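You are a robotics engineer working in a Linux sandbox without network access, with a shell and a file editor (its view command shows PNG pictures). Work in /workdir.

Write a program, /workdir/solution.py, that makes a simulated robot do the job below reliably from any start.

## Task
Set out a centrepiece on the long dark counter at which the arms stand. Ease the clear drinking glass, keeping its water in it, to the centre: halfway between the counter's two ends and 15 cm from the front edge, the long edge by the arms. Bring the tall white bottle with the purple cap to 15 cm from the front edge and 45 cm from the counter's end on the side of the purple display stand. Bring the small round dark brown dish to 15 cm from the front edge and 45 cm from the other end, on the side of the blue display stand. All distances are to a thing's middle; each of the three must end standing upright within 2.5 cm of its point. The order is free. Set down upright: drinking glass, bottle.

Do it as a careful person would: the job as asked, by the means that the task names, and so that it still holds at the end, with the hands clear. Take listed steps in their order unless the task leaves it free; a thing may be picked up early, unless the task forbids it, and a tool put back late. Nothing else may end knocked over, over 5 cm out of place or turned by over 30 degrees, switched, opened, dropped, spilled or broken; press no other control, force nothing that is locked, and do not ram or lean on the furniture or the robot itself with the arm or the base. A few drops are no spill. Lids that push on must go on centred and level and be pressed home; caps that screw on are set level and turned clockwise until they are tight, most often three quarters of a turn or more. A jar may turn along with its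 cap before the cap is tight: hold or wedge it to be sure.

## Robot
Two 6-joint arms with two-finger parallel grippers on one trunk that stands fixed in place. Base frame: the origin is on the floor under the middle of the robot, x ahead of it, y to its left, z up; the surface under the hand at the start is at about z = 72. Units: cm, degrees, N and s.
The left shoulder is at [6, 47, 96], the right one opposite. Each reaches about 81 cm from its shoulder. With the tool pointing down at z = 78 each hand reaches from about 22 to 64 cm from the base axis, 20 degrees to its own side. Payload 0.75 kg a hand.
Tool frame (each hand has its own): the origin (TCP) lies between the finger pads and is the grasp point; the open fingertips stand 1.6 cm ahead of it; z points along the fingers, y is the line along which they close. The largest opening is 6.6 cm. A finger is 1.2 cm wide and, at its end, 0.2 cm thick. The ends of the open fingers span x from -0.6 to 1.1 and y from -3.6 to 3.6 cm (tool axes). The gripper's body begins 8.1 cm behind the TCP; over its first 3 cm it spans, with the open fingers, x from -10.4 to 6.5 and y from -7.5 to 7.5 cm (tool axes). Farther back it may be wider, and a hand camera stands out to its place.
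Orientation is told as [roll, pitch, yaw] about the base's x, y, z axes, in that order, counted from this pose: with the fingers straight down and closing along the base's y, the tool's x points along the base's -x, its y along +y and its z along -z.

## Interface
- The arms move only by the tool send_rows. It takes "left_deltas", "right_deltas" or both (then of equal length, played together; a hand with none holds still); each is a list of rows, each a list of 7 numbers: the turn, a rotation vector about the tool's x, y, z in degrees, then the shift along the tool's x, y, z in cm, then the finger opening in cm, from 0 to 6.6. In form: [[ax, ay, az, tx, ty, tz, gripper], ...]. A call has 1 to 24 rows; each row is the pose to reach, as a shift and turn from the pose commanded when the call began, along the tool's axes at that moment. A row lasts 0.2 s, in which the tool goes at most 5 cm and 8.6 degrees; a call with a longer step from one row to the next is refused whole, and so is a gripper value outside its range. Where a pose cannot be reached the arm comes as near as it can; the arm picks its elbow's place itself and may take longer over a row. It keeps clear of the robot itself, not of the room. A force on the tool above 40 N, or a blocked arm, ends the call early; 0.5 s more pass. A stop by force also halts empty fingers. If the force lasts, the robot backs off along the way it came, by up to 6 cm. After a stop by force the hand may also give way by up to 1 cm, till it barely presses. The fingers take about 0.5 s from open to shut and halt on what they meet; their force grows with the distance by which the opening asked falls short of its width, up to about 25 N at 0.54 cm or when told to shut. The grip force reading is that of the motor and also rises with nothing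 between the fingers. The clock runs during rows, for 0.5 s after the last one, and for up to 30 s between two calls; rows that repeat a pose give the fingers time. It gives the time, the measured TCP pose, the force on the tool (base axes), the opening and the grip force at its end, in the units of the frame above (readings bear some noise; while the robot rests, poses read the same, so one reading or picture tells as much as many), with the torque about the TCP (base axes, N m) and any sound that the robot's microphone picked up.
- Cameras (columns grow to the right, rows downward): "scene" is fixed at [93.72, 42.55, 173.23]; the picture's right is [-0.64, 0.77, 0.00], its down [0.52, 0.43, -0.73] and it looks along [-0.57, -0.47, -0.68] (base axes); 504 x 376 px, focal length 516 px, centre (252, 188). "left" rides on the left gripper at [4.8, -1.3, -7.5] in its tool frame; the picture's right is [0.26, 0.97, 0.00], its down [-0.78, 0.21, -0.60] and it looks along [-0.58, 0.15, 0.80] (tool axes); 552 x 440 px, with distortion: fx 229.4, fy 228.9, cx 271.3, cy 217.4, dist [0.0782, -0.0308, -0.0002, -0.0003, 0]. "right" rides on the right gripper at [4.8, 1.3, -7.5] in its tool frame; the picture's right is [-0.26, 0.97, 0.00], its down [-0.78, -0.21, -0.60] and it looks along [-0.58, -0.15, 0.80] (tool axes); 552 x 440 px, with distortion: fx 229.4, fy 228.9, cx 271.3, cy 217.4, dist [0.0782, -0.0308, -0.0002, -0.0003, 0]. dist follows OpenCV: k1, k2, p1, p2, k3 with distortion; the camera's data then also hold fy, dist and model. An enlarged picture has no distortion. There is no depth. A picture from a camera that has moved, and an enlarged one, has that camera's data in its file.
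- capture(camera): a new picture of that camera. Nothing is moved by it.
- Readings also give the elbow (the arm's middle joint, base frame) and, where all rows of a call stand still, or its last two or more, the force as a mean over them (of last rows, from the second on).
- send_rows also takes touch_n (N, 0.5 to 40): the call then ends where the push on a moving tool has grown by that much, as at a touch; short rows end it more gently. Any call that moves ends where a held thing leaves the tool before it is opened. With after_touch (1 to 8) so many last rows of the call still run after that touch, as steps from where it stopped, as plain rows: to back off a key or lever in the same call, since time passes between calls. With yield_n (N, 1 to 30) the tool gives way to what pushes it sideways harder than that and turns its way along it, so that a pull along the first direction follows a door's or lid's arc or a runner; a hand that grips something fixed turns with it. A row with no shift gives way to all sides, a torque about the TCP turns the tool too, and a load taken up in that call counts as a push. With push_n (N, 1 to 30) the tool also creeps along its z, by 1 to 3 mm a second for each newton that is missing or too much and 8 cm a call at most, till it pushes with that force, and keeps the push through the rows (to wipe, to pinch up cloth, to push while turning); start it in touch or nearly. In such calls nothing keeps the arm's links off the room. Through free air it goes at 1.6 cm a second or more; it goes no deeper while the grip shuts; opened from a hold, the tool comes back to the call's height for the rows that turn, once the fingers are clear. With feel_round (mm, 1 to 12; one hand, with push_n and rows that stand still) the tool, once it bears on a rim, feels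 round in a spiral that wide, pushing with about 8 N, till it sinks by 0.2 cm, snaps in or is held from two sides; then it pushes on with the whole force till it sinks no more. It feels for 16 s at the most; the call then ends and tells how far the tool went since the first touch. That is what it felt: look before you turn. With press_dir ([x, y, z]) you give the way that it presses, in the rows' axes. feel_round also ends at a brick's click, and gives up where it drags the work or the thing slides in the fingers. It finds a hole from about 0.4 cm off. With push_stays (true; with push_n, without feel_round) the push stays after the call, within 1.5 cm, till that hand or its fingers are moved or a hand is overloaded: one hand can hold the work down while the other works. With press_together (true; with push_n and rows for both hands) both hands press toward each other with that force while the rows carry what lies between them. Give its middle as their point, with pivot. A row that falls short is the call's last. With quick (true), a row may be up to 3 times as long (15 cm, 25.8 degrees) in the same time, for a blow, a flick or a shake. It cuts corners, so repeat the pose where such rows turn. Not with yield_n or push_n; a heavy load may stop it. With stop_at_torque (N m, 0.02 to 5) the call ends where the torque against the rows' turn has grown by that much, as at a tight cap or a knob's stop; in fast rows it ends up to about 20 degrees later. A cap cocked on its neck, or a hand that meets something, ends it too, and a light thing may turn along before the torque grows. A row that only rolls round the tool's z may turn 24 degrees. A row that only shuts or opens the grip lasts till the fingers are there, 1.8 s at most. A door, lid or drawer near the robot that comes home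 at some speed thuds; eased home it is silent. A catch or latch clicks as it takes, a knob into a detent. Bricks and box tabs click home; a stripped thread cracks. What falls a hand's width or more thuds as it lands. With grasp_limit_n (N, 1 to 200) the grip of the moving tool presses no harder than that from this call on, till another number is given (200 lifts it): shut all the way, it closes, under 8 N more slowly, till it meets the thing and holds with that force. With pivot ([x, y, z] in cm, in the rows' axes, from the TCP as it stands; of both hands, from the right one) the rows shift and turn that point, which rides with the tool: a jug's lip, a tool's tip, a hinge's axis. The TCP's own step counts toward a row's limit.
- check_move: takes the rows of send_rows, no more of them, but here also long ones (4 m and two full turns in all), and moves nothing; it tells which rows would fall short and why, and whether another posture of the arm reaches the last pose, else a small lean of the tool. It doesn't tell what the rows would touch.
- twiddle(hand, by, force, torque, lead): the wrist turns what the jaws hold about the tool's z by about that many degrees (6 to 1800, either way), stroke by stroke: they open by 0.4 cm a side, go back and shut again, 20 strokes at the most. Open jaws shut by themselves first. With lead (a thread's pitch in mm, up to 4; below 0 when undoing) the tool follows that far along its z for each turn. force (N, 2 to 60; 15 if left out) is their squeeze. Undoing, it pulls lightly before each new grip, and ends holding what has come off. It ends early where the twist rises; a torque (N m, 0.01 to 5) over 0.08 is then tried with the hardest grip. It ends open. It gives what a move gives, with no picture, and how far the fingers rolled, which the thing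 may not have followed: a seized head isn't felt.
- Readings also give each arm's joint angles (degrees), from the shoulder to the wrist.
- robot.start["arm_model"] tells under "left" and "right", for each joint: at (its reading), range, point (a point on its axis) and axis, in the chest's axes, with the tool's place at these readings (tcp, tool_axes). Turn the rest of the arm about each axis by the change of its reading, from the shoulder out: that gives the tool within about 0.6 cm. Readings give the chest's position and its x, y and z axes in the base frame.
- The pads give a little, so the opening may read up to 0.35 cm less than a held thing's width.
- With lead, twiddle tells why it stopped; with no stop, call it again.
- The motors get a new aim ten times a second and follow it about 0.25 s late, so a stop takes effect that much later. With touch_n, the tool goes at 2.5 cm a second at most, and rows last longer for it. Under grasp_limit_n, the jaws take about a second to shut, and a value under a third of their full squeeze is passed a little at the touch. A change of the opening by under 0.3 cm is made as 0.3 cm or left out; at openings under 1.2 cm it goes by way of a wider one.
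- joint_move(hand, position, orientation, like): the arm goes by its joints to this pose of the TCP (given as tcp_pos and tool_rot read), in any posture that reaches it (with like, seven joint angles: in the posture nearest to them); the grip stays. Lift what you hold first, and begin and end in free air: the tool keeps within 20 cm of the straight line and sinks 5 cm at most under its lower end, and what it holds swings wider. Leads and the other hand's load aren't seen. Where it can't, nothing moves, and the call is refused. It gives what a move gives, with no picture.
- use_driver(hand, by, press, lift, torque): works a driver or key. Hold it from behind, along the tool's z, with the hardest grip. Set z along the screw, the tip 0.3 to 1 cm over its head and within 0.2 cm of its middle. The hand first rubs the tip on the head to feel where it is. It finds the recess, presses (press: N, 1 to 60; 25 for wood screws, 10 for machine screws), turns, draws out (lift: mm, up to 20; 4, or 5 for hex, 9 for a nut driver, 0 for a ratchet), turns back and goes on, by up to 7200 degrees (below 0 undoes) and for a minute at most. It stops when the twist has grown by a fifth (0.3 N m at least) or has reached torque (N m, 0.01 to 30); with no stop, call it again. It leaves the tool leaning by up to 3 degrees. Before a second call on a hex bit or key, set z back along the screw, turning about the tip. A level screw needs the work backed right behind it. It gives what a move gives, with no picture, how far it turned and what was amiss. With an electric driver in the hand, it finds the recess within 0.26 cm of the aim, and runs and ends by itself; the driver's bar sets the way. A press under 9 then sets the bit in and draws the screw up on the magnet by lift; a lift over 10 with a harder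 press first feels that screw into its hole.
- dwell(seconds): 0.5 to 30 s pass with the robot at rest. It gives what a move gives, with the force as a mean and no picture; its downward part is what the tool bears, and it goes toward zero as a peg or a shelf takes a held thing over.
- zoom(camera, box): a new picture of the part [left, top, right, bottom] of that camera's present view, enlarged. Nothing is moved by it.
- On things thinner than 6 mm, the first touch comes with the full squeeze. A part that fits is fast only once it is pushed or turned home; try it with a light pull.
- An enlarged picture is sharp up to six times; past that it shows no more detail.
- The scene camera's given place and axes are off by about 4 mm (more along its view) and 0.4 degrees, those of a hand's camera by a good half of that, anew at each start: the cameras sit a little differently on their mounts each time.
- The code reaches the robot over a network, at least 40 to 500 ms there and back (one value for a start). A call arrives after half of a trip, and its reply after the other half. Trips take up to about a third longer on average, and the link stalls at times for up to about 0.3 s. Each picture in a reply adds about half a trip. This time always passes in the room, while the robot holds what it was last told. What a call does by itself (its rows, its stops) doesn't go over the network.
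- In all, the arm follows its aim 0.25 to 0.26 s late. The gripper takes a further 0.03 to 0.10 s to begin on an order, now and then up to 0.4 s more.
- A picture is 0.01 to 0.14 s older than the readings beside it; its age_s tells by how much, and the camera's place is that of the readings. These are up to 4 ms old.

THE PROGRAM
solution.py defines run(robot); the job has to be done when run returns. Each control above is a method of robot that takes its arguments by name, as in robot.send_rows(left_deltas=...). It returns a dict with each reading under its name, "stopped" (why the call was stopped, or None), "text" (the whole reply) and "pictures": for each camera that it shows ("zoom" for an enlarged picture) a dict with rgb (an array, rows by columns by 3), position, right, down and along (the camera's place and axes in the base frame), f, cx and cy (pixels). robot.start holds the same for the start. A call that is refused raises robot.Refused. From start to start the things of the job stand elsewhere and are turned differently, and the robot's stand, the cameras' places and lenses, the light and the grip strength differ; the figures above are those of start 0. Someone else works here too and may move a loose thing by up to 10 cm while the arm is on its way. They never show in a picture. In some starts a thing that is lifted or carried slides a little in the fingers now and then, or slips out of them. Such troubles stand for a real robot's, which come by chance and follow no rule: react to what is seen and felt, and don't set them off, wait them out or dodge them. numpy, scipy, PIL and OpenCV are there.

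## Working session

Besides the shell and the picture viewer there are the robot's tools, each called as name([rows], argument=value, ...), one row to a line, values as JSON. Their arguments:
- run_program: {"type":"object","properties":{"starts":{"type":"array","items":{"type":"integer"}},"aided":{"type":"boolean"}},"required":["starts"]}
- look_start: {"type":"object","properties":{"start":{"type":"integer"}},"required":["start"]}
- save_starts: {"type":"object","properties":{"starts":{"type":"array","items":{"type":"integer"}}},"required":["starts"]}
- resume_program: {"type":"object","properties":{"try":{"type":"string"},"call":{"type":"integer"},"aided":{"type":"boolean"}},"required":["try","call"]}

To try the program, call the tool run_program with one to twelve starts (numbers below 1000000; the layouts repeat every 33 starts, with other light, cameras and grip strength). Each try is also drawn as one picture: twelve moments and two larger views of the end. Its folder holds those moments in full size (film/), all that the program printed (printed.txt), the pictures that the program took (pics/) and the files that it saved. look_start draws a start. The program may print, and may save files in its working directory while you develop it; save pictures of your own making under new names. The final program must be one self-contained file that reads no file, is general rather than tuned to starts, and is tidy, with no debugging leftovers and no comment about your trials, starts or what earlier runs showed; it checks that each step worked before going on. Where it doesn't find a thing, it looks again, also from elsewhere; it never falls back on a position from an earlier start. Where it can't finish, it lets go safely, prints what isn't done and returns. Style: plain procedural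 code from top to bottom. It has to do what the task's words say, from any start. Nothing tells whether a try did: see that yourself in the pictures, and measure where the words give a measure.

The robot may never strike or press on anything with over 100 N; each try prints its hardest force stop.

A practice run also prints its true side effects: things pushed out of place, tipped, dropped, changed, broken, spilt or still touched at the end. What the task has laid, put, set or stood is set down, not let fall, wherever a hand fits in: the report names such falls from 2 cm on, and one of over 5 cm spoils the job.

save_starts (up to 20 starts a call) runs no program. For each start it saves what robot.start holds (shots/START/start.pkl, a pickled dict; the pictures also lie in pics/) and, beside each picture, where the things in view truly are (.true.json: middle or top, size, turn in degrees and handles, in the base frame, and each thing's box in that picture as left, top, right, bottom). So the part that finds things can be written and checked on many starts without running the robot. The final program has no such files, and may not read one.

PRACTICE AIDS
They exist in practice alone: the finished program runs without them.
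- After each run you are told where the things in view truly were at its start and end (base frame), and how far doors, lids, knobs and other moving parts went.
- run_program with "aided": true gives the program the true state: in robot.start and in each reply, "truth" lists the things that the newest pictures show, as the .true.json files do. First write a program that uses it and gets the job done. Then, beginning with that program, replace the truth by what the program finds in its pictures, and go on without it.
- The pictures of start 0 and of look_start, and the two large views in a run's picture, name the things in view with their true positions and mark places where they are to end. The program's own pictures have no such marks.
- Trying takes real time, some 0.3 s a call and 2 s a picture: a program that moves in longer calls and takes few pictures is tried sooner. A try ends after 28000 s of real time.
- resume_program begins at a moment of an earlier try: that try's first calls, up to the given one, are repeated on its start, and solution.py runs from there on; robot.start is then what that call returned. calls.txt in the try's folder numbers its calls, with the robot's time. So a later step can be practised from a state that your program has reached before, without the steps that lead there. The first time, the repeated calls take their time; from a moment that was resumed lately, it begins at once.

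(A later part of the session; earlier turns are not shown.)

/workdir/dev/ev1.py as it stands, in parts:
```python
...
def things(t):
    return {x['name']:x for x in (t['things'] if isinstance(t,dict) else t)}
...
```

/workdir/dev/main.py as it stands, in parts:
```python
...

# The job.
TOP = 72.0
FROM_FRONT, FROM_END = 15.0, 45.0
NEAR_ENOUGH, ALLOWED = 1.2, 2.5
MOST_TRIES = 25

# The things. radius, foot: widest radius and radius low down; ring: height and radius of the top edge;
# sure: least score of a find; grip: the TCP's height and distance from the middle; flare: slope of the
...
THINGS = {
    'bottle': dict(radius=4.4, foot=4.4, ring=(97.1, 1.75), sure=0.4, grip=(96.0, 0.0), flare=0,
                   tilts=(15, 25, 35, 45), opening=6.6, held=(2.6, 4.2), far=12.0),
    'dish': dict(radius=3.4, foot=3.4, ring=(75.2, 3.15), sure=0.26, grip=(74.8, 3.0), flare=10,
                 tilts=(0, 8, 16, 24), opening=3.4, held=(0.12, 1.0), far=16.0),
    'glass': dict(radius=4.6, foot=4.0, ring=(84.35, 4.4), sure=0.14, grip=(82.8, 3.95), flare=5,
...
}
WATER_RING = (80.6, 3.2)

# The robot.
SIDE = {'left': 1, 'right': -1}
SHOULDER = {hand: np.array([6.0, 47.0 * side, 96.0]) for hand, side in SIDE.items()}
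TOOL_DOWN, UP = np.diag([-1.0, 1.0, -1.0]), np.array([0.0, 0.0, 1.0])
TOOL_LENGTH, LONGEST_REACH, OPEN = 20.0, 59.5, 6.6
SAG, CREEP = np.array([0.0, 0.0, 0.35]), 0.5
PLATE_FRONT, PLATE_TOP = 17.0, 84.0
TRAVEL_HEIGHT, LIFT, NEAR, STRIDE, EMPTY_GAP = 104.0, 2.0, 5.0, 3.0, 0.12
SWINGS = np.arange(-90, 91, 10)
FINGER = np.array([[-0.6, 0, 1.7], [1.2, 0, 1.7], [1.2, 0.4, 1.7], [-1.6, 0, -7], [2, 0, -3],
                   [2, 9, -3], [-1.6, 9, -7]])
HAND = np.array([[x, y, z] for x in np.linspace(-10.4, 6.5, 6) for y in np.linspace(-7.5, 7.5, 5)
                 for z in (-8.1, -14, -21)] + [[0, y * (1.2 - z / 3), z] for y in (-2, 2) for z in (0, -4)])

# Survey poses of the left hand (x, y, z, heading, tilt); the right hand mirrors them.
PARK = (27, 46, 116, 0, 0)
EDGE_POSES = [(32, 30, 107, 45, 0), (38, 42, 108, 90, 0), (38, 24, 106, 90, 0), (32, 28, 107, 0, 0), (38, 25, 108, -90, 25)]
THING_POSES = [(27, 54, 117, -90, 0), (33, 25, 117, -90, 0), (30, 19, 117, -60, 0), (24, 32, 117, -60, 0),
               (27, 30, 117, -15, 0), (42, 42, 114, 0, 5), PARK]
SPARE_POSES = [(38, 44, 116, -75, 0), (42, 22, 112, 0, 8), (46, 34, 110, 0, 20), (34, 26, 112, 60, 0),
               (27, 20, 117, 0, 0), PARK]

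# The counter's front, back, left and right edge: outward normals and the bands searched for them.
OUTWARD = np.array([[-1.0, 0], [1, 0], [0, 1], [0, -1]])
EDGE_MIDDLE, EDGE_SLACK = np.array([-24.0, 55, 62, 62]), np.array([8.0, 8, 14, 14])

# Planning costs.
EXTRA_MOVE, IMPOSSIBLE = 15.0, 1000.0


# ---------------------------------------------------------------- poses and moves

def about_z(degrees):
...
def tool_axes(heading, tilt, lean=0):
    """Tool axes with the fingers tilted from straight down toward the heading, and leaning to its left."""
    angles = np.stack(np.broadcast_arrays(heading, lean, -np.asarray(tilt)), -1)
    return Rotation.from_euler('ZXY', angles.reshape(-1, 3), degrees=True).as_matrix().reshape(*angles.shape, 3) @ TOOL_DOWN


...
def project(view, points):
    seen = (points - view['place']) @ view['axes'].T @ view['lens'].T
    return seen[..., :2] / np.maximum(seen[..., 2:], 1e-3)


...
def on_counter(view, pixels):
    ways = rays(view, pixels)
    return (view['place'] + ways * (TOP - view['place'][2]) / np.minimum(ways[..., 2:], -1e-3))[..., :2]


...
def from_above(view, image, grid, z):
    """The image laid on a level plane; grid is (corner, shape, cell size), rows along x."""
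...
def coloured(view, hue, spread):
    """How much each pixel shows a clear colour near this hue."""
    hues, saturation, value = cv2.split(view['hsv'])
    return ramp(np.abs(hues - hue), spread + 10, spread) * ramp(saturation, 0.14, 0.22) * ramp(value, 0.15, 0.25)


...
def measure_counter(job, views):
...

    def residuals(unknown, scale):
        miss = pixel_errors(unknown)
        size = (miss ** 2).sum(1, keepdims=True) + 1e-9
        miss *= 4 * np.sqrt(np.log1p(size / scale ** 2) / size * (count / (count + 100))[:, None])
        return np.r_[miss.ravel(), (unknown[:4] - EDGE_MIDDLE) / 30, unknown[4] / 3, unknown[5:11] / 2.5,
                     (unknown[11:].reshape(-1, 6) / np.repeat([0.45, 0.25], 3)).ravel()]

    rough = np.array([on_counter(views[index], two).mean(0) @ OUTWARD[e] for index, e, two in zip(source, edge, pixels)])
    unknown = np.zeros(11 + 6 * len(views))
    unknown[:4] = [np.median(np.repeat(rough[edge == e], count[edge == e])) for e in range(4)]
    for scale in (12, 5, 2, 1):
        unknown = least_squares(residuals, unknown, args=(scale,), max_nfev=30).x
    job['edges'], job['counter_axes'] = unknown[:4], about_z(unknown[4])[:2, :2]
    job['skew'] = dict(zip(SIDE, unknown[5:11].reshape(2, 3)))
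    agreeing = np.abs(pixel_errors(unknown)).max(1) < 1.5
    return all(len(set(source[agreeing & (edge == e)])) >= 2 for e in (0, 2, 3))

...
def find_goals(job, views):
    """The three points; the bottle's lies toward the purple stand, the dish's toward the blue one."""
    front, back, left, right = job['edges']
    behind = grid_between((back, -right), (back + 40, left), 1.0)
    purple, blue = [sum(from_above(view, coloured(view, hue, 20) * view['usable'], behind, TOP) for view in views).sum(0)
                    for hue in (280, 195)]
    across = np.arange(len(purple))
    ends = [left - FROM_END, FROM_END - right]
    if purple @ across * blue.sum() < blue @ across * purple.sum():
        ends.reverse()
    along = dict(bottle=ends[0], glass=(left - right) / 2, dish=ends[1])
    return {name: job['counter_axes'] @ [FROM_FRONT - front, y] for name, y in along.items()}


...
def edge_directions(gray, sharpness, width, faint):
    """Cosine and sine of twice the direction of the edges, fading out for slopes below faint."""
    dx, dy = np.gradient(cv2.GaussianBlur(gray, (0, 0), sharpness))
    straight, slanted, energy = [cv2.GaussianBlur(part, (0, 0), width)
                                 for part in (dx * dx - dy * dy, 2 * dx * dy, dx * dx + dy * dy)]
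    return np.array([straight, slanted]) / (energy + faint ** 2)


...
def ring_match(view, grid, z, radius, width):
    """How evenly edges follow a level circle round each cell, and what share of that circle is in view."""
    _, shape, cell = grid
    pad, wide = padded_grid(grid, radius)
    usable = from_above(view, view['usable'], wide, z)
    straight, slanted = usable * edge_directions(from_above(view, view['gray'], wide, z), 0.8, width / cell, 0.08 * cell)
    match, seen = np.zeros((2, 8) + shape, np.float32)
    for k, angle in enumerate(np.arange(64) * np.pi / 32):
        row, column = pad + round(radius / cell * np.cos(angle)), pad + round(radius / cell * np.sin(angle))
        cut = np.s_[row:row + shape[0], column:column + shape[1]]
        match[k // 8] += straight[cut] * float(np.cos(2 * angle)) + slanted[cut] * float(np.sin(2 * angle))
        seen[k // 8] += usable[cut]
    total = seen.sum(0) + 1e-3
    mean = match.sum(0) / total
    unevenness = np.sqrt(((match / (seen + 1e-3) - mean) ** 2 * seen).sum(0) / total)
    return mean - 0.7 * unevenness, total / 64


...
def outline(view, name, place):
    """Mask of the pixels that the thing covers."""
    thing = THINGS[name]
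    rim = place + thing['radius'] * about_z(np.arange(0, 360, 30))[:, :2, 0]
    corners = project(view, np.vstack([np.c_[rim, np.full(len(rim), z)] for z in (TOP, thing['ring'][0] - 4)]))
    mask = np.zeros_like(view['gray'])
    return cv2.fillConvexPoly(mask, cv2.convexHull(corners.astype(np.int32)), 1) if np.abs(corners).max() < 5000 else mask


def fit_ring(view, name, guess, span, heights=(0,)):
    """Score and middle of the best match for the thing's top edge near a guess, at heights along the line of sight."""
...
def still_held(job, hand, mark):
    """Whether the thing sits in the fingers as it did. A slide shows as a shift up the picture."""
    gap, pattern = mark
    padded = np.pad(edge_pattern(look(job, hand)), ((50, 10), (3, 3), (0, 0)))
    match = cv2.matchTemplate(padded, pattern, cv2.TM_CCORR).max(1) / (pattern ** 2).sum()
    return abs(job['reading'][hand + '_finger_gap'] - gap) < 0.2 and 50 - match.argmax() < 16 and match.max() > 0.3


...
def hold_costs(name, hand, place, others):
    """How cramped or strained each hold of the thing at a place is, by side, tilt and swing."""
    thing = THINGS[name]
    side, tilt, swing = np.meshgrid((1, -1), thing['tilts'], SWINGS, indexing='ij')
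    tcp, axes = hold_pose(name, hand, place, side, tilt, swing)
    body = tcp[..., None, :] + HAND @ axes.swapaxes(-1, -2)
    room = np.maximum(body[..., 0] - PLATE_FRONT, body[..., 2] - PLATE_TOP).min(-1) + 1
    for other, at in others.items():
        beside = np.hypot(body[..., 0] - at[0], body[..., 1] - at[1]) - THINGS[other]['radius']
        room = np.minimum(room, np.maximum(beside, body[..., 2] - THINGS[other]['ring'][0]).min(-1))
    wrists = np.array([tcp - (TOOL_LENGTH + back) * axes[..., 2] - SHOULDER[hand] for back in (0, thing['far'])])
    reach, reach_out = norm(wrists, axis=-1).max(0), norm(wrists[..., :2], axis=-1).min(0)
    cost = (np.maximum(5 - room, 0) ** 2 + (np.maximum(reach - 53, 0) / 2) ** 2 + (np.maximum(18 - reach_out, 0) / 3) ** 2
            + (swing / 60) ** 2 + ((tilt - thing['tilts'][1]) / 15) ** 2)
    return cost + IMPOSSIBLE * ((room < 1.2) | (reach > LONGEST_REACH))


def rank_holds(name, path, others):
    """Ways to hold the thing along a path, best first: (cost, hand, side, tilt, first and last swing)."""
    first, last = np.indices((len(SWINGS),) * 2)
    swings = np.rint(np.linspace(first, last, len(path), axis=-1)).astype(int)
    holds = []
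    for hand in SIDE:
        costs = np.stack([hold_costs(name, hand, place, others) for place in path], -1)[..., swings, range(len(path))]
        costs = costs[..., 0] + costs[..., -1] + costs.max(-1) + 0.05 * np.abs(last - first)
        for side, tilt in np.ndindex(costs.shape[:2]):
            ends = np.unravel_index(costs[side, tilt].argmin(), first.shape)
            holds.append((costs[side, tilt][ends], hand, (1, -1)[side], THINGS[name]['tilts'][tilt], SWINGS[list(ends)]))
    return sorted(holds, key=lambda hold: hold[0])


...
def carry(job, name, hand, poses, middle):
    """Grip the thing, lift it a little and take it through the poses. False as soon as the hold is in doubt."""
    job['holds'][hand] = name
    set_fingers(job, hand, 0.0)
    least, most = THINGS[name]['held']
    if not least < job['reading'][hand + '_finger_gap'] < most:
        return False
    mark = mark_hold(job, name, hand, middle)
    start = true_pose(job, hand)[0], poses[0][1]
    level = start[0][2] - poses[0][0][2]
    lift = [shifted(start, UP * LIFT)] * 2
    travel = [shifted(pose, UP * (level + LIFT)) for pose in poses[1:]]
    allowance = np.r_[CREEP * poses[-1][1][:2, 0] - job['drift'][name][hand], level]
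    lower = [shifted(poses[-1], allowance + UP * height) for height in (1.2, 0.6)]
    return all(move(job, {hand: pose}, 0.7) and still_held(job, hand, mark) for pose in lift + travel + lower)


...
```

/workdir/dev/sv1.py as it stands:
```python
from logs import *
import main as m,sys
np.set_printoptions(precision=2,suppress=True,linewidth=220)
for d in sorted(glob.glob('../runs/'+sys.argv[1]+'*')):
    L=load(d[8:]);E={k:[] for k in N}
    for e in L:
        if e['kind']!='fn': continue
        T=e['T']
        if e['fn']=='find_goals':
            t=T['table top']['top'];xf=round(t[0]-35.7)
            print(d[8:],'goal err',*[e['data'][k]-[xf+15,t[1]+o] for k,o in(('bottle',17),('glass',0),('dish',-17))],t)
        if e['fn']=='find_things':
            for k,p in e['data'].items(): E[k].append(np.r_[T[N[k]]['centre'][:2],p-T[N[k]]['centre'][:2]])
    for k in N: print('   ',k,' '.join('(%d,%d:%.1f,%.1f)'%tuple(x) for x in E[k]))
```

```bash
cd /workdir/dev; python summ.py 011; python stat2.py 011; python ih3.py 011 | grep False | cut -c1-420; python sv1.py 011 | grep goal
```

```text
011_start101 b [1.1 0.3] g [1.3 0.2] d [ 0.2 -0.4] |glass r+1 t24 s10/30 SLIP@59 |bottle l+1 t25 s0/0 |bottle l+1 t25 s0/0 |glass r-1 t24 s-10/-30 SLIP@232 |glass r+1 t24 s10/30 |dish r-1 t8 s-50/-10
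011_start104 b [0.3 0.1] g [1.2 0.7] d [ 0.6 -0.6] |dish r-1 t8 s-10/-10 |glass r+1 t12 s0/0 SLIP@120 |glass r-1 t12 s0/0 |bottle l+1 t25 s0/0
011_start107 b [0.2 0. ] g [ 0.1 -0.5] d [-0.3 -0.7] |dish r-1 t8 s0/0 |glass r-1 t12 s0/0 |bottle l+1 t25 s0/0
011_start108 b [-0.2  0.2] g [0.  0.7] d [-0.5 -0.4] |glass r+1 t12 s0/0 |bottle l+1 t25 s0/0 |dish r-1 t8 s70/10 LOST@193 |dish r-1 t0 s0/0
011_start110 b [ 0.6 -1. ] g [0.4 0.1] d [-0.5 -1.1] |glass r-1 t12 s0/0 |bottle l+1 t25 s0/0 |dish r-1 t8 s0/0
011_start112 b [-0.4  0.1] g [-0.1 -0.2] d [-0.7 -0.7] |glass r+1 t12 s0/0 |bottle l+1 t25 s0/0 |dish r-1 t8 s0/0
011_start113 b [-0.2  0.3] g [-0.2  0.6] d [-0.5  0.2] |dish r+1 t8 s0/0 |glass r+1 t12 s10/10 |bottle l+1 t25 s0/0
011_start114 b [-0.4  0.2] g [0.4 0.4] d [ 0.1 -0.1] |dish r+1 t8 s0/0 |glass r-1 t12 s0/0 |bottle l+1 t25 s0/0
011_start116 b [0.7 0.6] g [-0.2  1.6] d [-0.6  0.1] |dish r-1 t8 s0/0 |glass r+1 t12 s10/10 |bottle l+1 t25 s0/0
011_start117 b [-0.2  0. ] g [ 0.2 -0.7] d [ 0.7 -0.1] |glass r-1 t12 s-10/-10 SLIP@69 |glass r+1 t12 s10/10 |bottle l+1 t25 s20/10 |dish r-1 t0 s-70/-10 |dish r-1 t8 s0/0
011_start118 b [0.1 1.5] g [0.6 0.3] d [ 0.4 -0.6] |glass r-1 t12 s0/0 |dish r-1 t8 s-10/-10 |bottle l+1 t25 s0/0
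011_start99 b [0.  0.6] g [ 0.2 -0.4] d [ 0.1 -0.4] |dish r+1 t8 s0/0 LOST@47 |bottle l+1 t25 s0/0 |glass r-1 t12 s0/0 |dish r-1 t8 s0/0
sight | close | tcp-thing@grip | tcp-plan | tcp-thing@end | push tcp | push thing | release | final | height tilt drop
('bottle', 1) 13
 0.04  0.20 |  0.01  0.06 |  0.02  0.15 | -0.40  0.04 | -0.11  0.22 |  0.25  0.03 |  0.25  0.01 |  0.17 -0.08 |  0.13 -0.24 |  0.52  1.15 |  0.05
 0.29  0.33 |  0.04  0.11 |  0.31  0.27 |  0.18  0.26 |  0.33  0.31 |  0.04  0.04 |  0.09  0.07 |  0.24  0.16 |  0.54  0.43 |  0.37  0.86 |  0.06
 0.52  0.78 |  0.09  0.22 |  0.62  0.54 |  0.52  0.88 |  0.80  0.63 |  0.34  0.11 |  0.42  0.14 |  0.72  0.36 |  1.43  0.85 |  1.50  3.00 |  0.20
('dish', -1) 11
-0.36  0.12 | -0.46  0.11 |  0.15  2.94 | -0.30  0.03 |  0.23  2.91 |  0.01 -0.02 |  0.02 -0.04 | -0.01 -0.00 | -0.45  0.08 |  0.74  0.36 |  0.04
 0.32  0.17 |  0.35  0.18 |  0.26  0.28 |  0.35  0.08 |  0.23  0.23 |  0.09  0.05 |  0.08  0.04 |  0.02  0.02 |  0.43  0.25 |  0.39  0.48 |  0.05
 0.75  0.38 |  0.90  0.42 |  0.63  3.60 |  0.73  0.18 |  0.67  3.49 |  0.19  0.10 |  0.20  0.10 |  0.08  0.05 |  1.07  0.42 |  1.50  1.00 |  0.10
('dish', 1) 2
-0.36  0.35 | -0.48  0.35 |  0.19  2.95 | -0.17  0.18 |  0.14  2.85 | -0.01 -0.01 |  0.00  0.00 |  0.00  0.00 | -0.23  0.32 |  1.20  1.00 |  0.10
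 0.06  0.64 |  0.06  0.34 |  0.14  0.32 |  0.01  0.01 |  0.20  0.45 |  0.01  0.02 |  0.00  0.00 |  0.00  0.00 |  0.05  0.47 |  0.10  0.00 |  0.00
 0.42  0.99 |  0.54  0.69 |  0.32  3.27 |  0.18  0.19 |  0.35  3.30 |  0.02  0.04 |  0.00  0.00 |  0.00  0.00 |  0.29  0.79 |  1.30  1.00 |  0.10
('glass', -1) 6
-0.43  0.07 | -0.37 -0.06 | -0.04  3.96 | -0.54 -0.10 |  0.05  3.70 |  0.43  0.15 |  0.45  0.11 |  0.27 -0.01 |  0.13  0.25 |  0.38  2.33 |  0.13
 0.14  0.26 |  0.12  0.22 |  0.11  0.17 |  0.16  0.06 |  0.20  0.15 |  0.20  0.08 |  0.25  0.07 |  0.16  0.10 |  0.54  0.19 |  0.35  1.25 |  0.05
 0.63  0.57 |  0.55  0.38 |  0.17  4.25 |  0.80  0.18 |  0.35  3.90 |  0.65  0.21 |  0.75  0.20 |  0.50  0.22 |  1.06  0.64 |  1.10  4.00 |  0.20
('glass', 1) 6
-0.18  0.00 | -0.26 -0.11 |  0.08  3.94 | -0.38  0.06 | -0.12  3.79 |  0.26 -0.01 |  0.24 -0.06 |  0.12 -0.04 |  0.12  0.10 |  0.68  1.67 |  0.12
 0.35  0.28 |  0.12  0.16 |  0.48  0.35 |  0.13  0.04 |  0.59  0.44 |  0.19  0.25 |  0.21  0.30 |  0.09  0.08 |  0.51  0.62 |  0.46  1.37 |  0.07
 0.58  0.53 |  0.51  0.34 |  0.77  4.47 |  0.51  0.12 |  1.17  4.37 |  0.66  0.55 |  0.69  0.72 |  0.27  0.17 |  1.00  1.02 |  1.30  4.00 |  0.20
start101 59 glass 1 24 False 87/0/g0.00[z0.3 t2] 43/-43/g0.04[z-0.3 t6]
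start101 232 glass -1 24 False 82/-8/g0.00[z-0.1 t2] 69/-29/g0.03[z1.0 t6]
start104 120 glass 1 12 False 88/-4/g0.00[z0.1 t1] 85/-4/g0.00[z1.9 t2] 32/-32/g0.00[z0.7 t3]
start117 69 glass -1 12 False 90/6/g-0.02[z-0.1 t2] 86/6/g-0.02[z1.7 t2] 82/5/g-0.02[z3.1 t4] 82/6/g-0.02[z2.0 t3] 84/5/g-0.02[z1.7 t2] 82/4/g-0.02[z1.9 t2] 77/-20/g-0.07[z1.2 t2]
011_start101 goal err [0.25 0.54] [0.26 0.08] [ 0.27 -0.38] [64.7, 0.0, 72.0]
011_start104 goal err [0.28 0.32] [ 0.4  -0.03] [ 0.53 -0.38] [54.7, -5.0, 72.0]
011_start107 goal err [ 0.11 -0.04] [ 0.14 -0.12] [ 0.18 -0.21] [54.7, -5.0, 72.0]
011_start108 goal err [0.32 0.83] [0.34 0.35] [ 0.35 -0.13] [54.8, -10.0, 72.0]
011_start110 goal err [0.22 0.48] [ 0.14 -0.14] [ 0.07 -0.76] [64.7, -10.0, 72.0]
011_start112 goal err [0.37 0.51] [0.17 0.12] [-0.02 -0.28] [59.8, -5.0, 72.0]
011_start113 goal err [0.13 0.44] [0.09 0.02] [ 0.05 -0.4 ] [59.7, -10.0, 72.0]
011_start114 goal err [-0.1   0.53] [0.07 0.36] [0.25 0.18] [59.8, -10.0, 72.0]
011_start116 goal err [0.15 0.5 ] [0.12 0.31] [0.1  0.11] [59.7, 0.0, 72.0]
011_start117 goal err [0.22 0.02] [ 0.17 -0.11] [ 0.12 -0.24] [59.7, 0.0, 72.0]
011_start118 goal err [0.16 0.98] [0.36 0.39] [ 0.56 -0.21] [59.8, -10.0, 72.0]
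011_start99 goal err [-0.   0.8] [0.16 0.51] [0.33 0.21] [59.8, -10.0, 72.0]
```

```bash
cd /workdir/dev; cp main.py main_v3.py; python - <<'EOF'
s=open('main.py').read()
def rep(a,b):
    global s
    assert s.count(a)==1,a
    s=s.replace(a,b)
i=s.index('# The job.');j=s.index('# The things.')
s=s[:i]+'''# The job.
TOP = 72.0                          # height of the counter
FROM_FRONT, FROM_END = 15.0, 45.0
NEAR_ENOUGH, ALLOWED = 1.2, 2.5     # distance from a goal that is aimed for, and that the task allows
MOST_TRIES = 25                     # for each thing

'''+s[j:]
i=s.index('# The robot.');j=s.index('# The counter\'s front, back')
s=s[:i]+'''# The robot.
SIDE = {'left': 1, 'right': -1}
SHOULDER = {hand: np.array([6.0, 47.0 * side, 96.0]) for hand, side in SIDE.items()}
TOOL_DOWN, UP = np.diag([-1.0, 1.0, -1.0]), np.array([0.0, 0.0, 1.0])
TOOL_LENGTH, LONGEST_REACH = 20.0, 59.5     # from the wrist to the TCP, and from the shoulder to the wrist
OPEN, EMPTY_GAP = 6.6, 0.12
SAG = 0.35 * UP                             # how far a raised hand hangs below its reading
CREEP = 0.5                                 # how far the soft arm gives way outward when it presses down
PLATE_FRONT, PLATE_TOP = 17.0, 84.0         # the plate that the arms stand on

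# In tool axes: the corners of what one finger hides from the hand's camera, and points on the hand's hull.
FINGER = np.array([[-0.6, 0, 1.7], [1.2, 0, 1.7], [1.2, 0.4, 1.7], [-1.6, 0, -7], [2, 0, -3],
                   [2, 9, -3], [-1.6, 9, -7]])
HAND = np.array([[x, y, z] for x in np.linspace(-10.4, 6.5, 6) for y in np.linspace(-7.5, 7.5, 5)
                 for z in (-8.1, -14, -21)] + [[0, y * (1.2 - z / 3), z] for y in (-2, 2) for z in (0, -4)])

# Handling.
TRAVEL_HEIGHT = 104.0                       # an empty hand clears everything on the counter here
NEAR = 5.0                                  # distance from the grip at which the hand takes a second look
LIFT, STRIDE = 2.0, 3.0                     # a thing is carried this high, and checked after each stride
SWINGS = np.arange(-90, 91, 10)             # headings of a hold, counted from the arm's direction

# Survey poses of the left hand (x, y, z, heading, tilt); the right hand mirrors them.
PARK = (27, 46, 116, 0, 0)
EDGE_POSES = [(32, 30, 107, 45, 0), (38, 42, 108, 90, 0), (38, 24, 106, 90, 0), (32, 28, 107, 0, 0),
              (38, 25, 108, -90, 25)]
THING_POSES = [(27, 54, 117, -90, 0), (33, 25, 117, -90, 0), (30, 19, 117, -60, 0), (24, 32, 117, -60, 0),
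               (27, 30, 117, -15, 0), (42, 42, 114, 0, 5), PARK]
SPARE_POSES = [(38, 44, 116, -75, 0), (42, 22, 112, 0, 8), (46, 34, 110, 0, 20), (34, 26, 112, 60, 0),
               (27, 20, 117, 0, 0), PARK]

'''+s[j:]
rep("WATER_RING = (80.6, 3.2)","WATER_RING = (80.6, 3.2)            # height and radius of the water's surface")
rep('''    return Rotation.from_euler('ZXY', angles.reshape(-1, 3), degrees=True).as_matrix().reshape(*angles.shape, 3) @ TOOL_DOWN
''','''    turns = Rotation.from_euler('ZXY', angles.reshape(-1, 3), degrees=True).as_matrix()
    return turns.reshape(*angles.shape, 3) @ TOOL_DOWN
''')
rep('''    rough = np.array([on_counter(views[index], two).mean(0) @ OUTWARD[e] for index, e, two in zip(source, edge, pixels)])
''','''    rough = np.array([on_counter(views[index], two).mean(0) @ OUTWARD[e] for index, e, two, _ in lines])
''')
rep('''    purple, blue = [sum(from_above(view, coloured(view, hue, 20) * view['usable'], behind, TOP) for view in views).sum(0)
                    for hue in (280, 195)]
''','''    purple, blue = [sum(from_above(view, coloured(view, hue, 20) * view['usable'], behind, TOP).sum(0)
                        for view in views) for hue in (280, 195)]
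''')
rep('''    straight, slanted = usable * edge_directions(from_above(view, view['gray'], wide, z), 0.8, width / cell, 0.08 * cell)
''','''    plan = from_above(view, view['gray'], wide, z)
    straight, slanted = usable * edge_directions(plan, 0.8, width / cell, 0.08 * cell)
''')
rep('''    corners = project(view, np.vstack([np.c_[rim, np.full(len(rim), z)] for z in (TOP, thing['ring'][0] - 4)]))
    mask = np.zeros_like(view['gray'])
    return cv2.fillConvexPoly(mask, cv2.convexHull(corners.astype(np.int32)), 1) if np.abs(corners).max() < 5000 else mask
''','''    corners = project(view, np.vstack([np.c_[rim, np.full(len(rim), z)] for z in (TOP, thing['ring'][0] - 4)]))
    mask = np.zeros_like(view['gray'])
    if np.abs(corners).max() < 5000:
        cv2.fillConvexPoly(mask, cv2.convexHull(corners.astype(np.int32)), 1)
    return mask
''')
rep('''    cost = (np.maximum(5 - room, 0) ** 2 + (np.maximum(reach - 53, 0) / 2) ** 2 + (np.maximum(18 - reach_out, 0) / 3) ** 2
            + (swing / 60) ** 2 + ((tilt - thing['tilts'][1]) / 15) ** 2)
    return cost + IMPOSSIBLE * ((room < 1.2) | (reach > LONGEST_REACH))
''','''    cramped = np.maximum(5 - room, 0) ** 2
    strained = (np.maximum(reach - 53, 0) / 2) ** 2 + (np.maximum(18 - reach_out, 0) / 3) ** 2
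    awkward = (swing / 60) ** 2 + ((tilt - thing['tilts'][1]) / 15) ** 2
    return cramped + strained + awkward + IMPOSSIBLE * ((room < 1.2) | (reach > LONGEST_REACH))
''')
rep('''            holds.append((costs[side, tilt][ends], hand, (1, -1)[side], THINGS[name]['tilts'][tilt], SWINGS[list(ends)]))
''','''            holds.append((costs[side, tilt][ends], hand, (1, -1)[side], tilts[tilt], SWINGS[list(ends)]))
''')
rep('''    holds = []
    for hand in SIDE:''','''    tilts, holds = THINGS[name]['tilts'], []
    for hand in SIDE:''')
rep('''    return abs(job['reading'][hand + '_finger_gap'] - gap) < 0.2 and 50 - match.argmax() < 16 and match.max() > 0.3
''','''    slide = 50 - match.argmax()
    return slide < 16 and match.max() > 0.3 and abs(job['reading'][hand + '_finger_gap'] - gap) < 0.2
''')
open('main.py','w').write(s)
EOF
awk 'length>120{print FILENAME": "FNR": "length}' main.py; sed -n 1,150p main.py
```

```text
"""Set out a centrepiece: bottle, glass and dish in a row along the dark counter.

The hand cameras survey the counter. Its edges give the three goals and show how far each hand is
skewed from its readings. One thing at a time is then sighted from close by, gripped (the bottle by
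its cap, glass and dish by the rim), carried just above the counter and set down by touch. A new
survey checks every move. Units: cm, degrees, N; places are in the base frame.
"""
from itertools import permutations

import cv2
import numpy as np
from numpy.linalg import norm
from scipy.ndimage import map_coordinates
from scipy.optimize import least_squares
from scipy.sparse import coo_matrix
from scipy.sparse.csgraph import dijkstra
from scipy.spatial.transform import Rotation

# The job.
TOP = 72.0                          # height of the counter
FROM_FRONT, FROM_END = 15.0, 45.0
NEAR_ENOUGH, ALLOWED = 1.2, 2.5     # distance from a goal that is aimed for, and that the task allows
MOST_TRIES = 25                     # for each thing

# The things. radius, foot: widest radius and radius low down; ring: height and radius of the top edge;
# sure: least score of a find; grip: the TCP's height and distance from the middle; flare: slope of the
# wall that is pinched; held: finger gaps of a good hold; far: distance from which the hand takes aim.
THINGS = {
    'bottle': dict(radius=4.4, foot=4.4, ring=(97.1, 1.75), sure=0.4, grip=(96.0, 0.0), flare=0,
                   tilts=(15, 25, 35, 45), opening=6.6, held=(2.6, 4.2), far=12.0),
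    'dish': dict(radius=3.4, foot=3.4, ring=(75.2, 3.15), sure=0.26, grip=(74.8, 3.0), flare=10,
                 tilts=(0, 8, 16, 24), opening=3.4, held=(0.12, 1.0), far=16.0),
    'glass': dict(radius=4.6, foot=4.0, ring=(84.35, 4.4), sure=0.14, grip=(82.8, 3.95), flare=5,
                  tilts=(6, 12, 18, 24), opening=4.8, held=(0.12, 1.0), far=13.0),
}
WATER_RING = (80.6, 3.2)            # height and radius of the water's surface

# The robot.
SIDE = {'left': 1, 'right': -1}
SHOULDER = {hand: np.array([6.0, 47.0 * side, 96.0]) for hand, side in SIDE.items()}
TOOL_DOWN, UP = np.diag([-1.0, 1.0, -1.0]), np.array([0.0, 0.0, 1.0])
TOOL_LENGTH, LONGEST_REACH = 20.0, 59.5     # from the wrist to the TCP, and from the shoulder to the wrist
OPEN, EMPTY_GAP = 6.6, 0.12
SAG = 0.35 * UP                             # how far a raised hand hangs below its reading
CREEP = 0.5                                 # how far the soft arm gives way outward when it presses down
PLATE_FRONT, PLATE_TOP = 17.0, 84.0         # the plate that the arms stand on

# In tool axes: the corners of what one finger hides from the hand's camera, and points on the hand's hull.
FINGER = np.array([[-0.6, 0, 1.7], [1.2, 0, 1.7], [1.2, 0.4, 1.7], [-1.6, 0, -7], [2, 0, -3],
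                   [2, 9, -3], [-1.6, 9, -7]])
HAND = np.array([[x, y, z] for x in np.linspace(-10.4, 6.5, 6) for y in np.linspace(-7.5, 7.5, 5)
                 for z in (-8.1, -14, -21)] + [[0, y * (1.2 - z / 3), z] for y in (-2, 2) for z in (0, -4)])

# Handling.
TRAVEL_HEIGHT = 104.0                       # an empty hand clears everything on the counter here
NEAR = 5.0                                  # distance from the grip at which the hand takes a second look
LIFT, STRIDE = 2.0, 3.0                     # a thing is carried this high, and checked after each stride
SWINGS = np.arange(-90, 91, 10)             # headings of a hold, counted from the arm's direction

# Survey poses of the left hand (x, y, z, heading, tilt); the right hand mirrors them.
PARK = (27, 46, 116, 0, 0)
EDGE_POSES = [(32, 30, 107, 45, 0), (38, 42, 108, 90, 0), (38, 24, 106, 90, 0), (32, 28, 107, 0, 0),
              (38, 25, 108, -90, 25)]
THING_POSES = [(27, 54, 117, -90, 0), (33, 25, 117, -90, 0), (30, 19, 117, -60, 0), (24, 32, 117, -60, 0),
               (27, 30, 117, -15, 0), (42, 42, 114, 0, 5), PARK]
SPARE_POSES = [(38, 44, 116, -75, 0), (42, 22, 112, 0, 8), (46, 34, 110, 0, 20), (34, 26, 112, 60, 0),
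               (27, 20, 117, 0, 0), PARK]

# The counter's front, back, left and right edge: outward normals and the bands searched for them.
OUTWARD = np.array([[-1.0, 0], [1, 0], [0, 1], [0, -1]])
EDGE_MIDDLE, EDGE_SLACK = np.array([-24.0, 55, 62, 62]), np.array([8.0, 8, 14, 14])

# Planning costs.
EXTRA_MOVE, IMPOSSIBLE = 15.0, 1000.0


# ---------------------------------------------------------------- poses and moves

def about_z(degrees):
    return Rotation.from_euler('z', degrees, degrees=True).as_matrix()


def tool_axes(heading, tilt, lean=0):
    """Tool axes with the fingers tilted from straight down toward the heading, and leaning to its left."""
    angles = np.stack(np.broadcast_arrays(heading, lean, -np.asarray(tilt)), -1)
    turns = Rotation.from_euler('ZXY', angles.reshape(-1, 3), degrees=True).as_matrix()
    return turns.reshape(*angles.shape, 3) @ TOOL_DOWN


def bearing(hand, point):
    """Direction of a point as seen from the hand's shoulder."""
    return np.degrees(np.arctan2(point[1] - SHOULDER[hand][1], point[0] - SHOULDER[hand][0]))


def read_pose(job, hand):
    reading = job['reading']
    turn = Rotation.from_euler('xyz', reading[hand + '_tool_rot'], degrees=True).as_matrix()
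    return np.array(reading[hand + '_tcp_pos']), turn @ TOOL_DOWN


def arm_axes(hand, tcp, axes):
    """Axes that swing with the arm; a hand's skew is nearly constant in them."""
    return about_z(bearing(hand, tcp - TOOL_LENGTH * axes[:, 2]))


def skew(job, hand, tcp, axes):
    """Rotation that takes the hand as it is read to the hand as it is."""
    return Rotation.from_rotvec(arm_axes(hand, tcp, axes) @ job['skew'][hand], degrees=True).as_matrix()


def true_pose(job, hand):
    tcp, axes = read_pose(job, hand)
    return tcp, skew(job, hand, tcp, axes) @ axes


def step_to(job, hand, tcp, axes):
    """Turn and shift, in the tool's present axes, that bring the hand to a true pose."""
    now, now_axes = read_pose(job, hand)
    turn = Rotation.from_matrix(now_axes.T @ skew(job, hand, tcp, axes).T @ axes)
    return np.r_[turn.as_rotvec(degrees=True), now_axes.T @ (tcp - now)]


def send(job, steps, count, **options):
    """Play each hand's step in equal rows. True unless the robot stopped early."""
    rows = {hand + '_deltas': [(step * k / count).tolist() + [job['opening'][hand]] for k in range(1, count + 1)]
            for hand, step in steps.items()}
    job['reading'] = job['robot'].send_rows(**rows, **options)
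    if job['reading']['stopped']:
        print('A move was stopped:', job['reading']['stopped'])
    return not job['reading']['stopped']


def move(job, poses, pace=4.0):
    """Take hands straight to poses {hand: (tcp, axes)}, by about pace cm a row."""
    steps = {hand: step_to(job, hand, *pose) for hand, pose in poses.items()}
    count = max(max(norm(step[:3]) / min(8.0, 2.5 * pace), norm(step[3:]) / pace) for step in steps.values())
    return send(job, steps, int(np.clip(np.ceil(count), 2, 24)))


def set_fingers(job, hand, opening):
    job['opening'][hand] = opening
    send(job, {hand: np.zeros(6)}, 2)


def rise(job, hand):
    """Bring the hand straight up to where it clears everything on the counter."""
    tcp, axes = true_pose(job, hand)
    if tcp[2] < TRAVEL_HEIGHT - 1:
        move(job, {hand: (np.r_[tcp[:2], TRAVEL_HEIGHT], axes)})
```

```bash
cd /workdir/dev; python - <<'EOF'
s=open('main.py').read()
def rep(a,b):
    global s
    assert s.count(a)==1,a
    s=s.replace(a,b)
i=s.index('# The things.');j=s.index('WATER_RING =')
s=s[:i]+'''# The things.
#   radius, foot: widest radius, and radius low down      ring: height and radius of the top edge
#   sure: least score of a find                           far: distance from which the hand takes aim
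#   grip: the TCP's height and distance from the middle   flare: slope of the wall that is pinched
#   tilts, opening: of the fingers as they come           held: finger gaps of a good hold
#   creep: how far the soft arm gives way outward as it presses the thing down
THINGS = {
    'bottle': dict(radius=4.4, foot=4.4, ring=(97.1, 1.75), sure=0.4, far=12.0, grip=(96.0, 0.0), flare=0,
                   tilts=(15, 25, 35, 45), opening=6.6, held=(2.6, 4.2), creep=0.5),
    'dish': dict(radius=3.4, foot=3.4, ring=(75.2, 3.15), sure=0.26, far=16.0, grip=(74.8, 3.0), flare=10,
                 tilts=(0, 8, 16, 24), opening=3.4, held=(0.12, 1.0), creep=0.1),
    'glass': dict(radius=4.6, foot=4.0, ring=(84.35, 4.4), sure=0.14, far=13.0, grip=(82.8, 3.95), flare=5,
                  tilts=(6, 12, 18, 24), opening=4.8, held=(0.12, 1.0), creep=0.7),
}
'''+s[j:]
rep("CREEP = 0.5                                 # how far the soft arm gives way outward when it presses down\n","")
rep("np.r_[CREEP * poses","np.r_[THINGS[name]['creep'] * poses")
rep('''THING_POSES = [(27, 54, 117, -90, 0), (33, 25, 117, -90, 0), (30, 19, 117, -60, 0), (24, 32, 117, -60, 0),
               (27, 30, 117, -15, 0), (42, 42, 114, 0, 5), PARK]''','''THING_POSES = [(42, 42, 114, 0, 5), (27, 30, 117, -15, 0), (24, 32, 117, -60, 0), (30, 19, 117, -60, 0),
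               (33, 25, 117, -90, 0), (27, 54, 117, -90, 0), PARK]''')
open('main.py','w').write(s)
EOF
sed -n '/^# -* handling/,$p' main.py; cat main.py footer.py > ../solution.py
```

```text
# ---------------------------------------------------------------- handling

def approach(job, name, hand, pose):
    """Bring the open fingers round the thing by sight. Give the middle of its top edge, or None if that fails."""
    thing = THINGS[name]
    planned = np.r_[job['places'][name], thing['ring'][0]]
    job['opening'][hand] = thing['opening']
    far = backed(pose, thing['far'])
    if not (move(job, {hand: overhead(far)}) and move(job, {hand: far}, 3)):
        return None
    middle = sight(job, hand, name, planned, 3.5)
    if middle is None or not move(job, {hand: backed(shifted(pose, middle - planned), NEAR)}, 1.5):
        return None
    closer = sight(job, hand, name, middle, 2.5)
    if closer is None or norm(closer - middle) > 1.5:
        return None
    middle = (middle + closer) / 2
    for back, pace in ((2, 1.0), (0, 0.7)):
        stage = backed(shifted(pose, middle - planned), back)
        if not move(job, {hand: stage}, pace) or true_pose(job, hand)[0][2] > stage[0][2] + 1:
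            return None
    between = sight(job, hand, name, middle, 2.5)
    return middle if between is not None and norm(between - middle) < 1.8 else None


def carry(job, name, hand, poses, middle):
    """Grip the thing, lift it a little and take it through the poses. False as soon as the hold is in doubt."""
    job['holds'][hand] = name
    set_fingers(job, hand, 0.0)
    least, most = THINGS[name]['held']
    if not least < job['reading'][hand + '_finger_gap'] < most:
        return False
    mark = mark_hold(job, name, hand, middle)
    start = true_pose(job, hand)[0], poses[0][1]
    level = start[0][2] - poses[0][0][2]
    lift = [shifted(start, UP * LIFT)] * 2
    travel = [shifted(pose, UP * (level + LIFT)) for pose in poses[1:]]
    allowance = np.r_[THINGS[name]['creep'] * poses[-1][1][:2, 0] - job['drift'][name][hand], level]
    lower = [shifted(poses[-1], allowance + UP * height) for height in (1.2, 0.6)]
    return all(move(job, {hand: pose}, 0.7) and still_held(job, hand, mark) for pose in lift + travel + lower)


def let_go(job, hand):
    """Lower what the hand holds till the counter bears it, open the fingers and draw the hand clear."""
    name, job['holds'][hand] = job['holds'][hand], None
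    if name:
        if job['reading'][hand + '_finger_gap'] > EMPTY_GAP:
            send(job, {hand: np.zeros(6)}, 20, push_n=4, press_dir=(-UP @ read_pose(job, hand)[1]).tolist())
        else:
            move(job, {hand: shifted(true_pose(job, hand), 2 * UP)}, 0.7)
        set_fingers(job, hand, THINGS[name]['opening'])
    pose = true_pose(job, hand)
    if pose[0][2] < TRAVEL_HEIGHT - 1:
        move(job, {hand: backed(pose, 7)}, 1.2)
        rise(job, hand)


def bring(job, name, hand, poses):
    """Take one thing along the poses and leave it standing. True if it got all the way."""
    middle = approach(job, name, hand, poses[0])
    arrived = middle is not None and carry(job, name, hand, poses, middle)
    let_go(job, hand)
    if middle is None:
        print(f'The fingers did not get round the {name}; looking again.')
    elif not arrived:
        print(f'The {name} shifted in the fingers and was set down; looking again.')
    return arrived


# ---------------------------------------------------------------- the job

def miss(job, name):
    return norm(job['seen'][name] - job['goals'][name])


def take_stock(job):
    """Measure the counter and find the things, their goals and what else stands there. True if that worked."""
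    for hand in SIDE:
        rise(job, hand)
    views = survey(job, EDGE_POSES + THING_POSES)
    if not measure_counter(job, views):
        views += survey(job, SPARE_POSES + EDGE_POSES + [PARK])
        if not measure_counter(job, views):
            print("The counter's edges were not found.")
            return False
    locate_things(job, views)
    views = [corrected(job, view) for view in views]
    job['goals'], job['clutter'] = find_goals(job, views), find_clutter(job, views)
    return True


def set_out(job):
    """Move things and look again until all three stand at their goals, or nothing more can be done."""
    placings, stuck = dict.fromkeys(THINGS, 0), set()
    while True:
        names = [name for name in job['seen']
                 if name not in stuck and placings[name] + len(job['failed'][name]) < MOST_TRIES
                 and miss(job, name) > min(NEAR_ENOUGH + 0.2 * placings[name], ALLOWED - 0.3)]
        if not names:
            return
        name, target = next_move(job, names)
        hold, poses = choose_hold(job, name, target)
        if hold is None:
            stuck.add(name)
            continue
        stuck.clear()
        hand = hold[0]
        arrived = bring(job, name, hand, poses)
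        locate_things(job, survey(job, THING_POSES))
        if not arrived:
            job['failed'][name].append(hold)
            continue
        placings[name] += 1
        if name in job['seen'] and norm(job['seen'][name] - target) < 4:
            job['drift'][name][hand] += 0.7 * (job['seen'][name] - target)


def run(robot):
    job = dict(robot=robot, reading=robot.start, places={}, seen={}, goals={},
               skew={hand: np.zeros(3) for hand in SIDE}, opening=dict.fromkeys(SIDE, OPEN), holds=dict.fromkeys(SIDE),
               failed={name: [] for name in THINGS},
               drift={name: {hand: np.zeros(2) for hand in SIDE} for name in THINGS})
    try:
        if take_stock(job):
            set_out(job)
    except robot.Refused as refusal:
        print('The robot refused a call:', refusal)
        for hand in SIDE:
            let_go(job, hand)
    for name in THINGS:
        if name in job['seen'] and job['goals']:
            verdict = 'Done' if miss(job, name) < ALLOWED else 'Not done'
            print(f'{verdict}: the {name} stands {miss(job, name):.1f} cm from its point.')
        else:
            print(f'Not done: the {name} was not seen standing on the counter.')
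```

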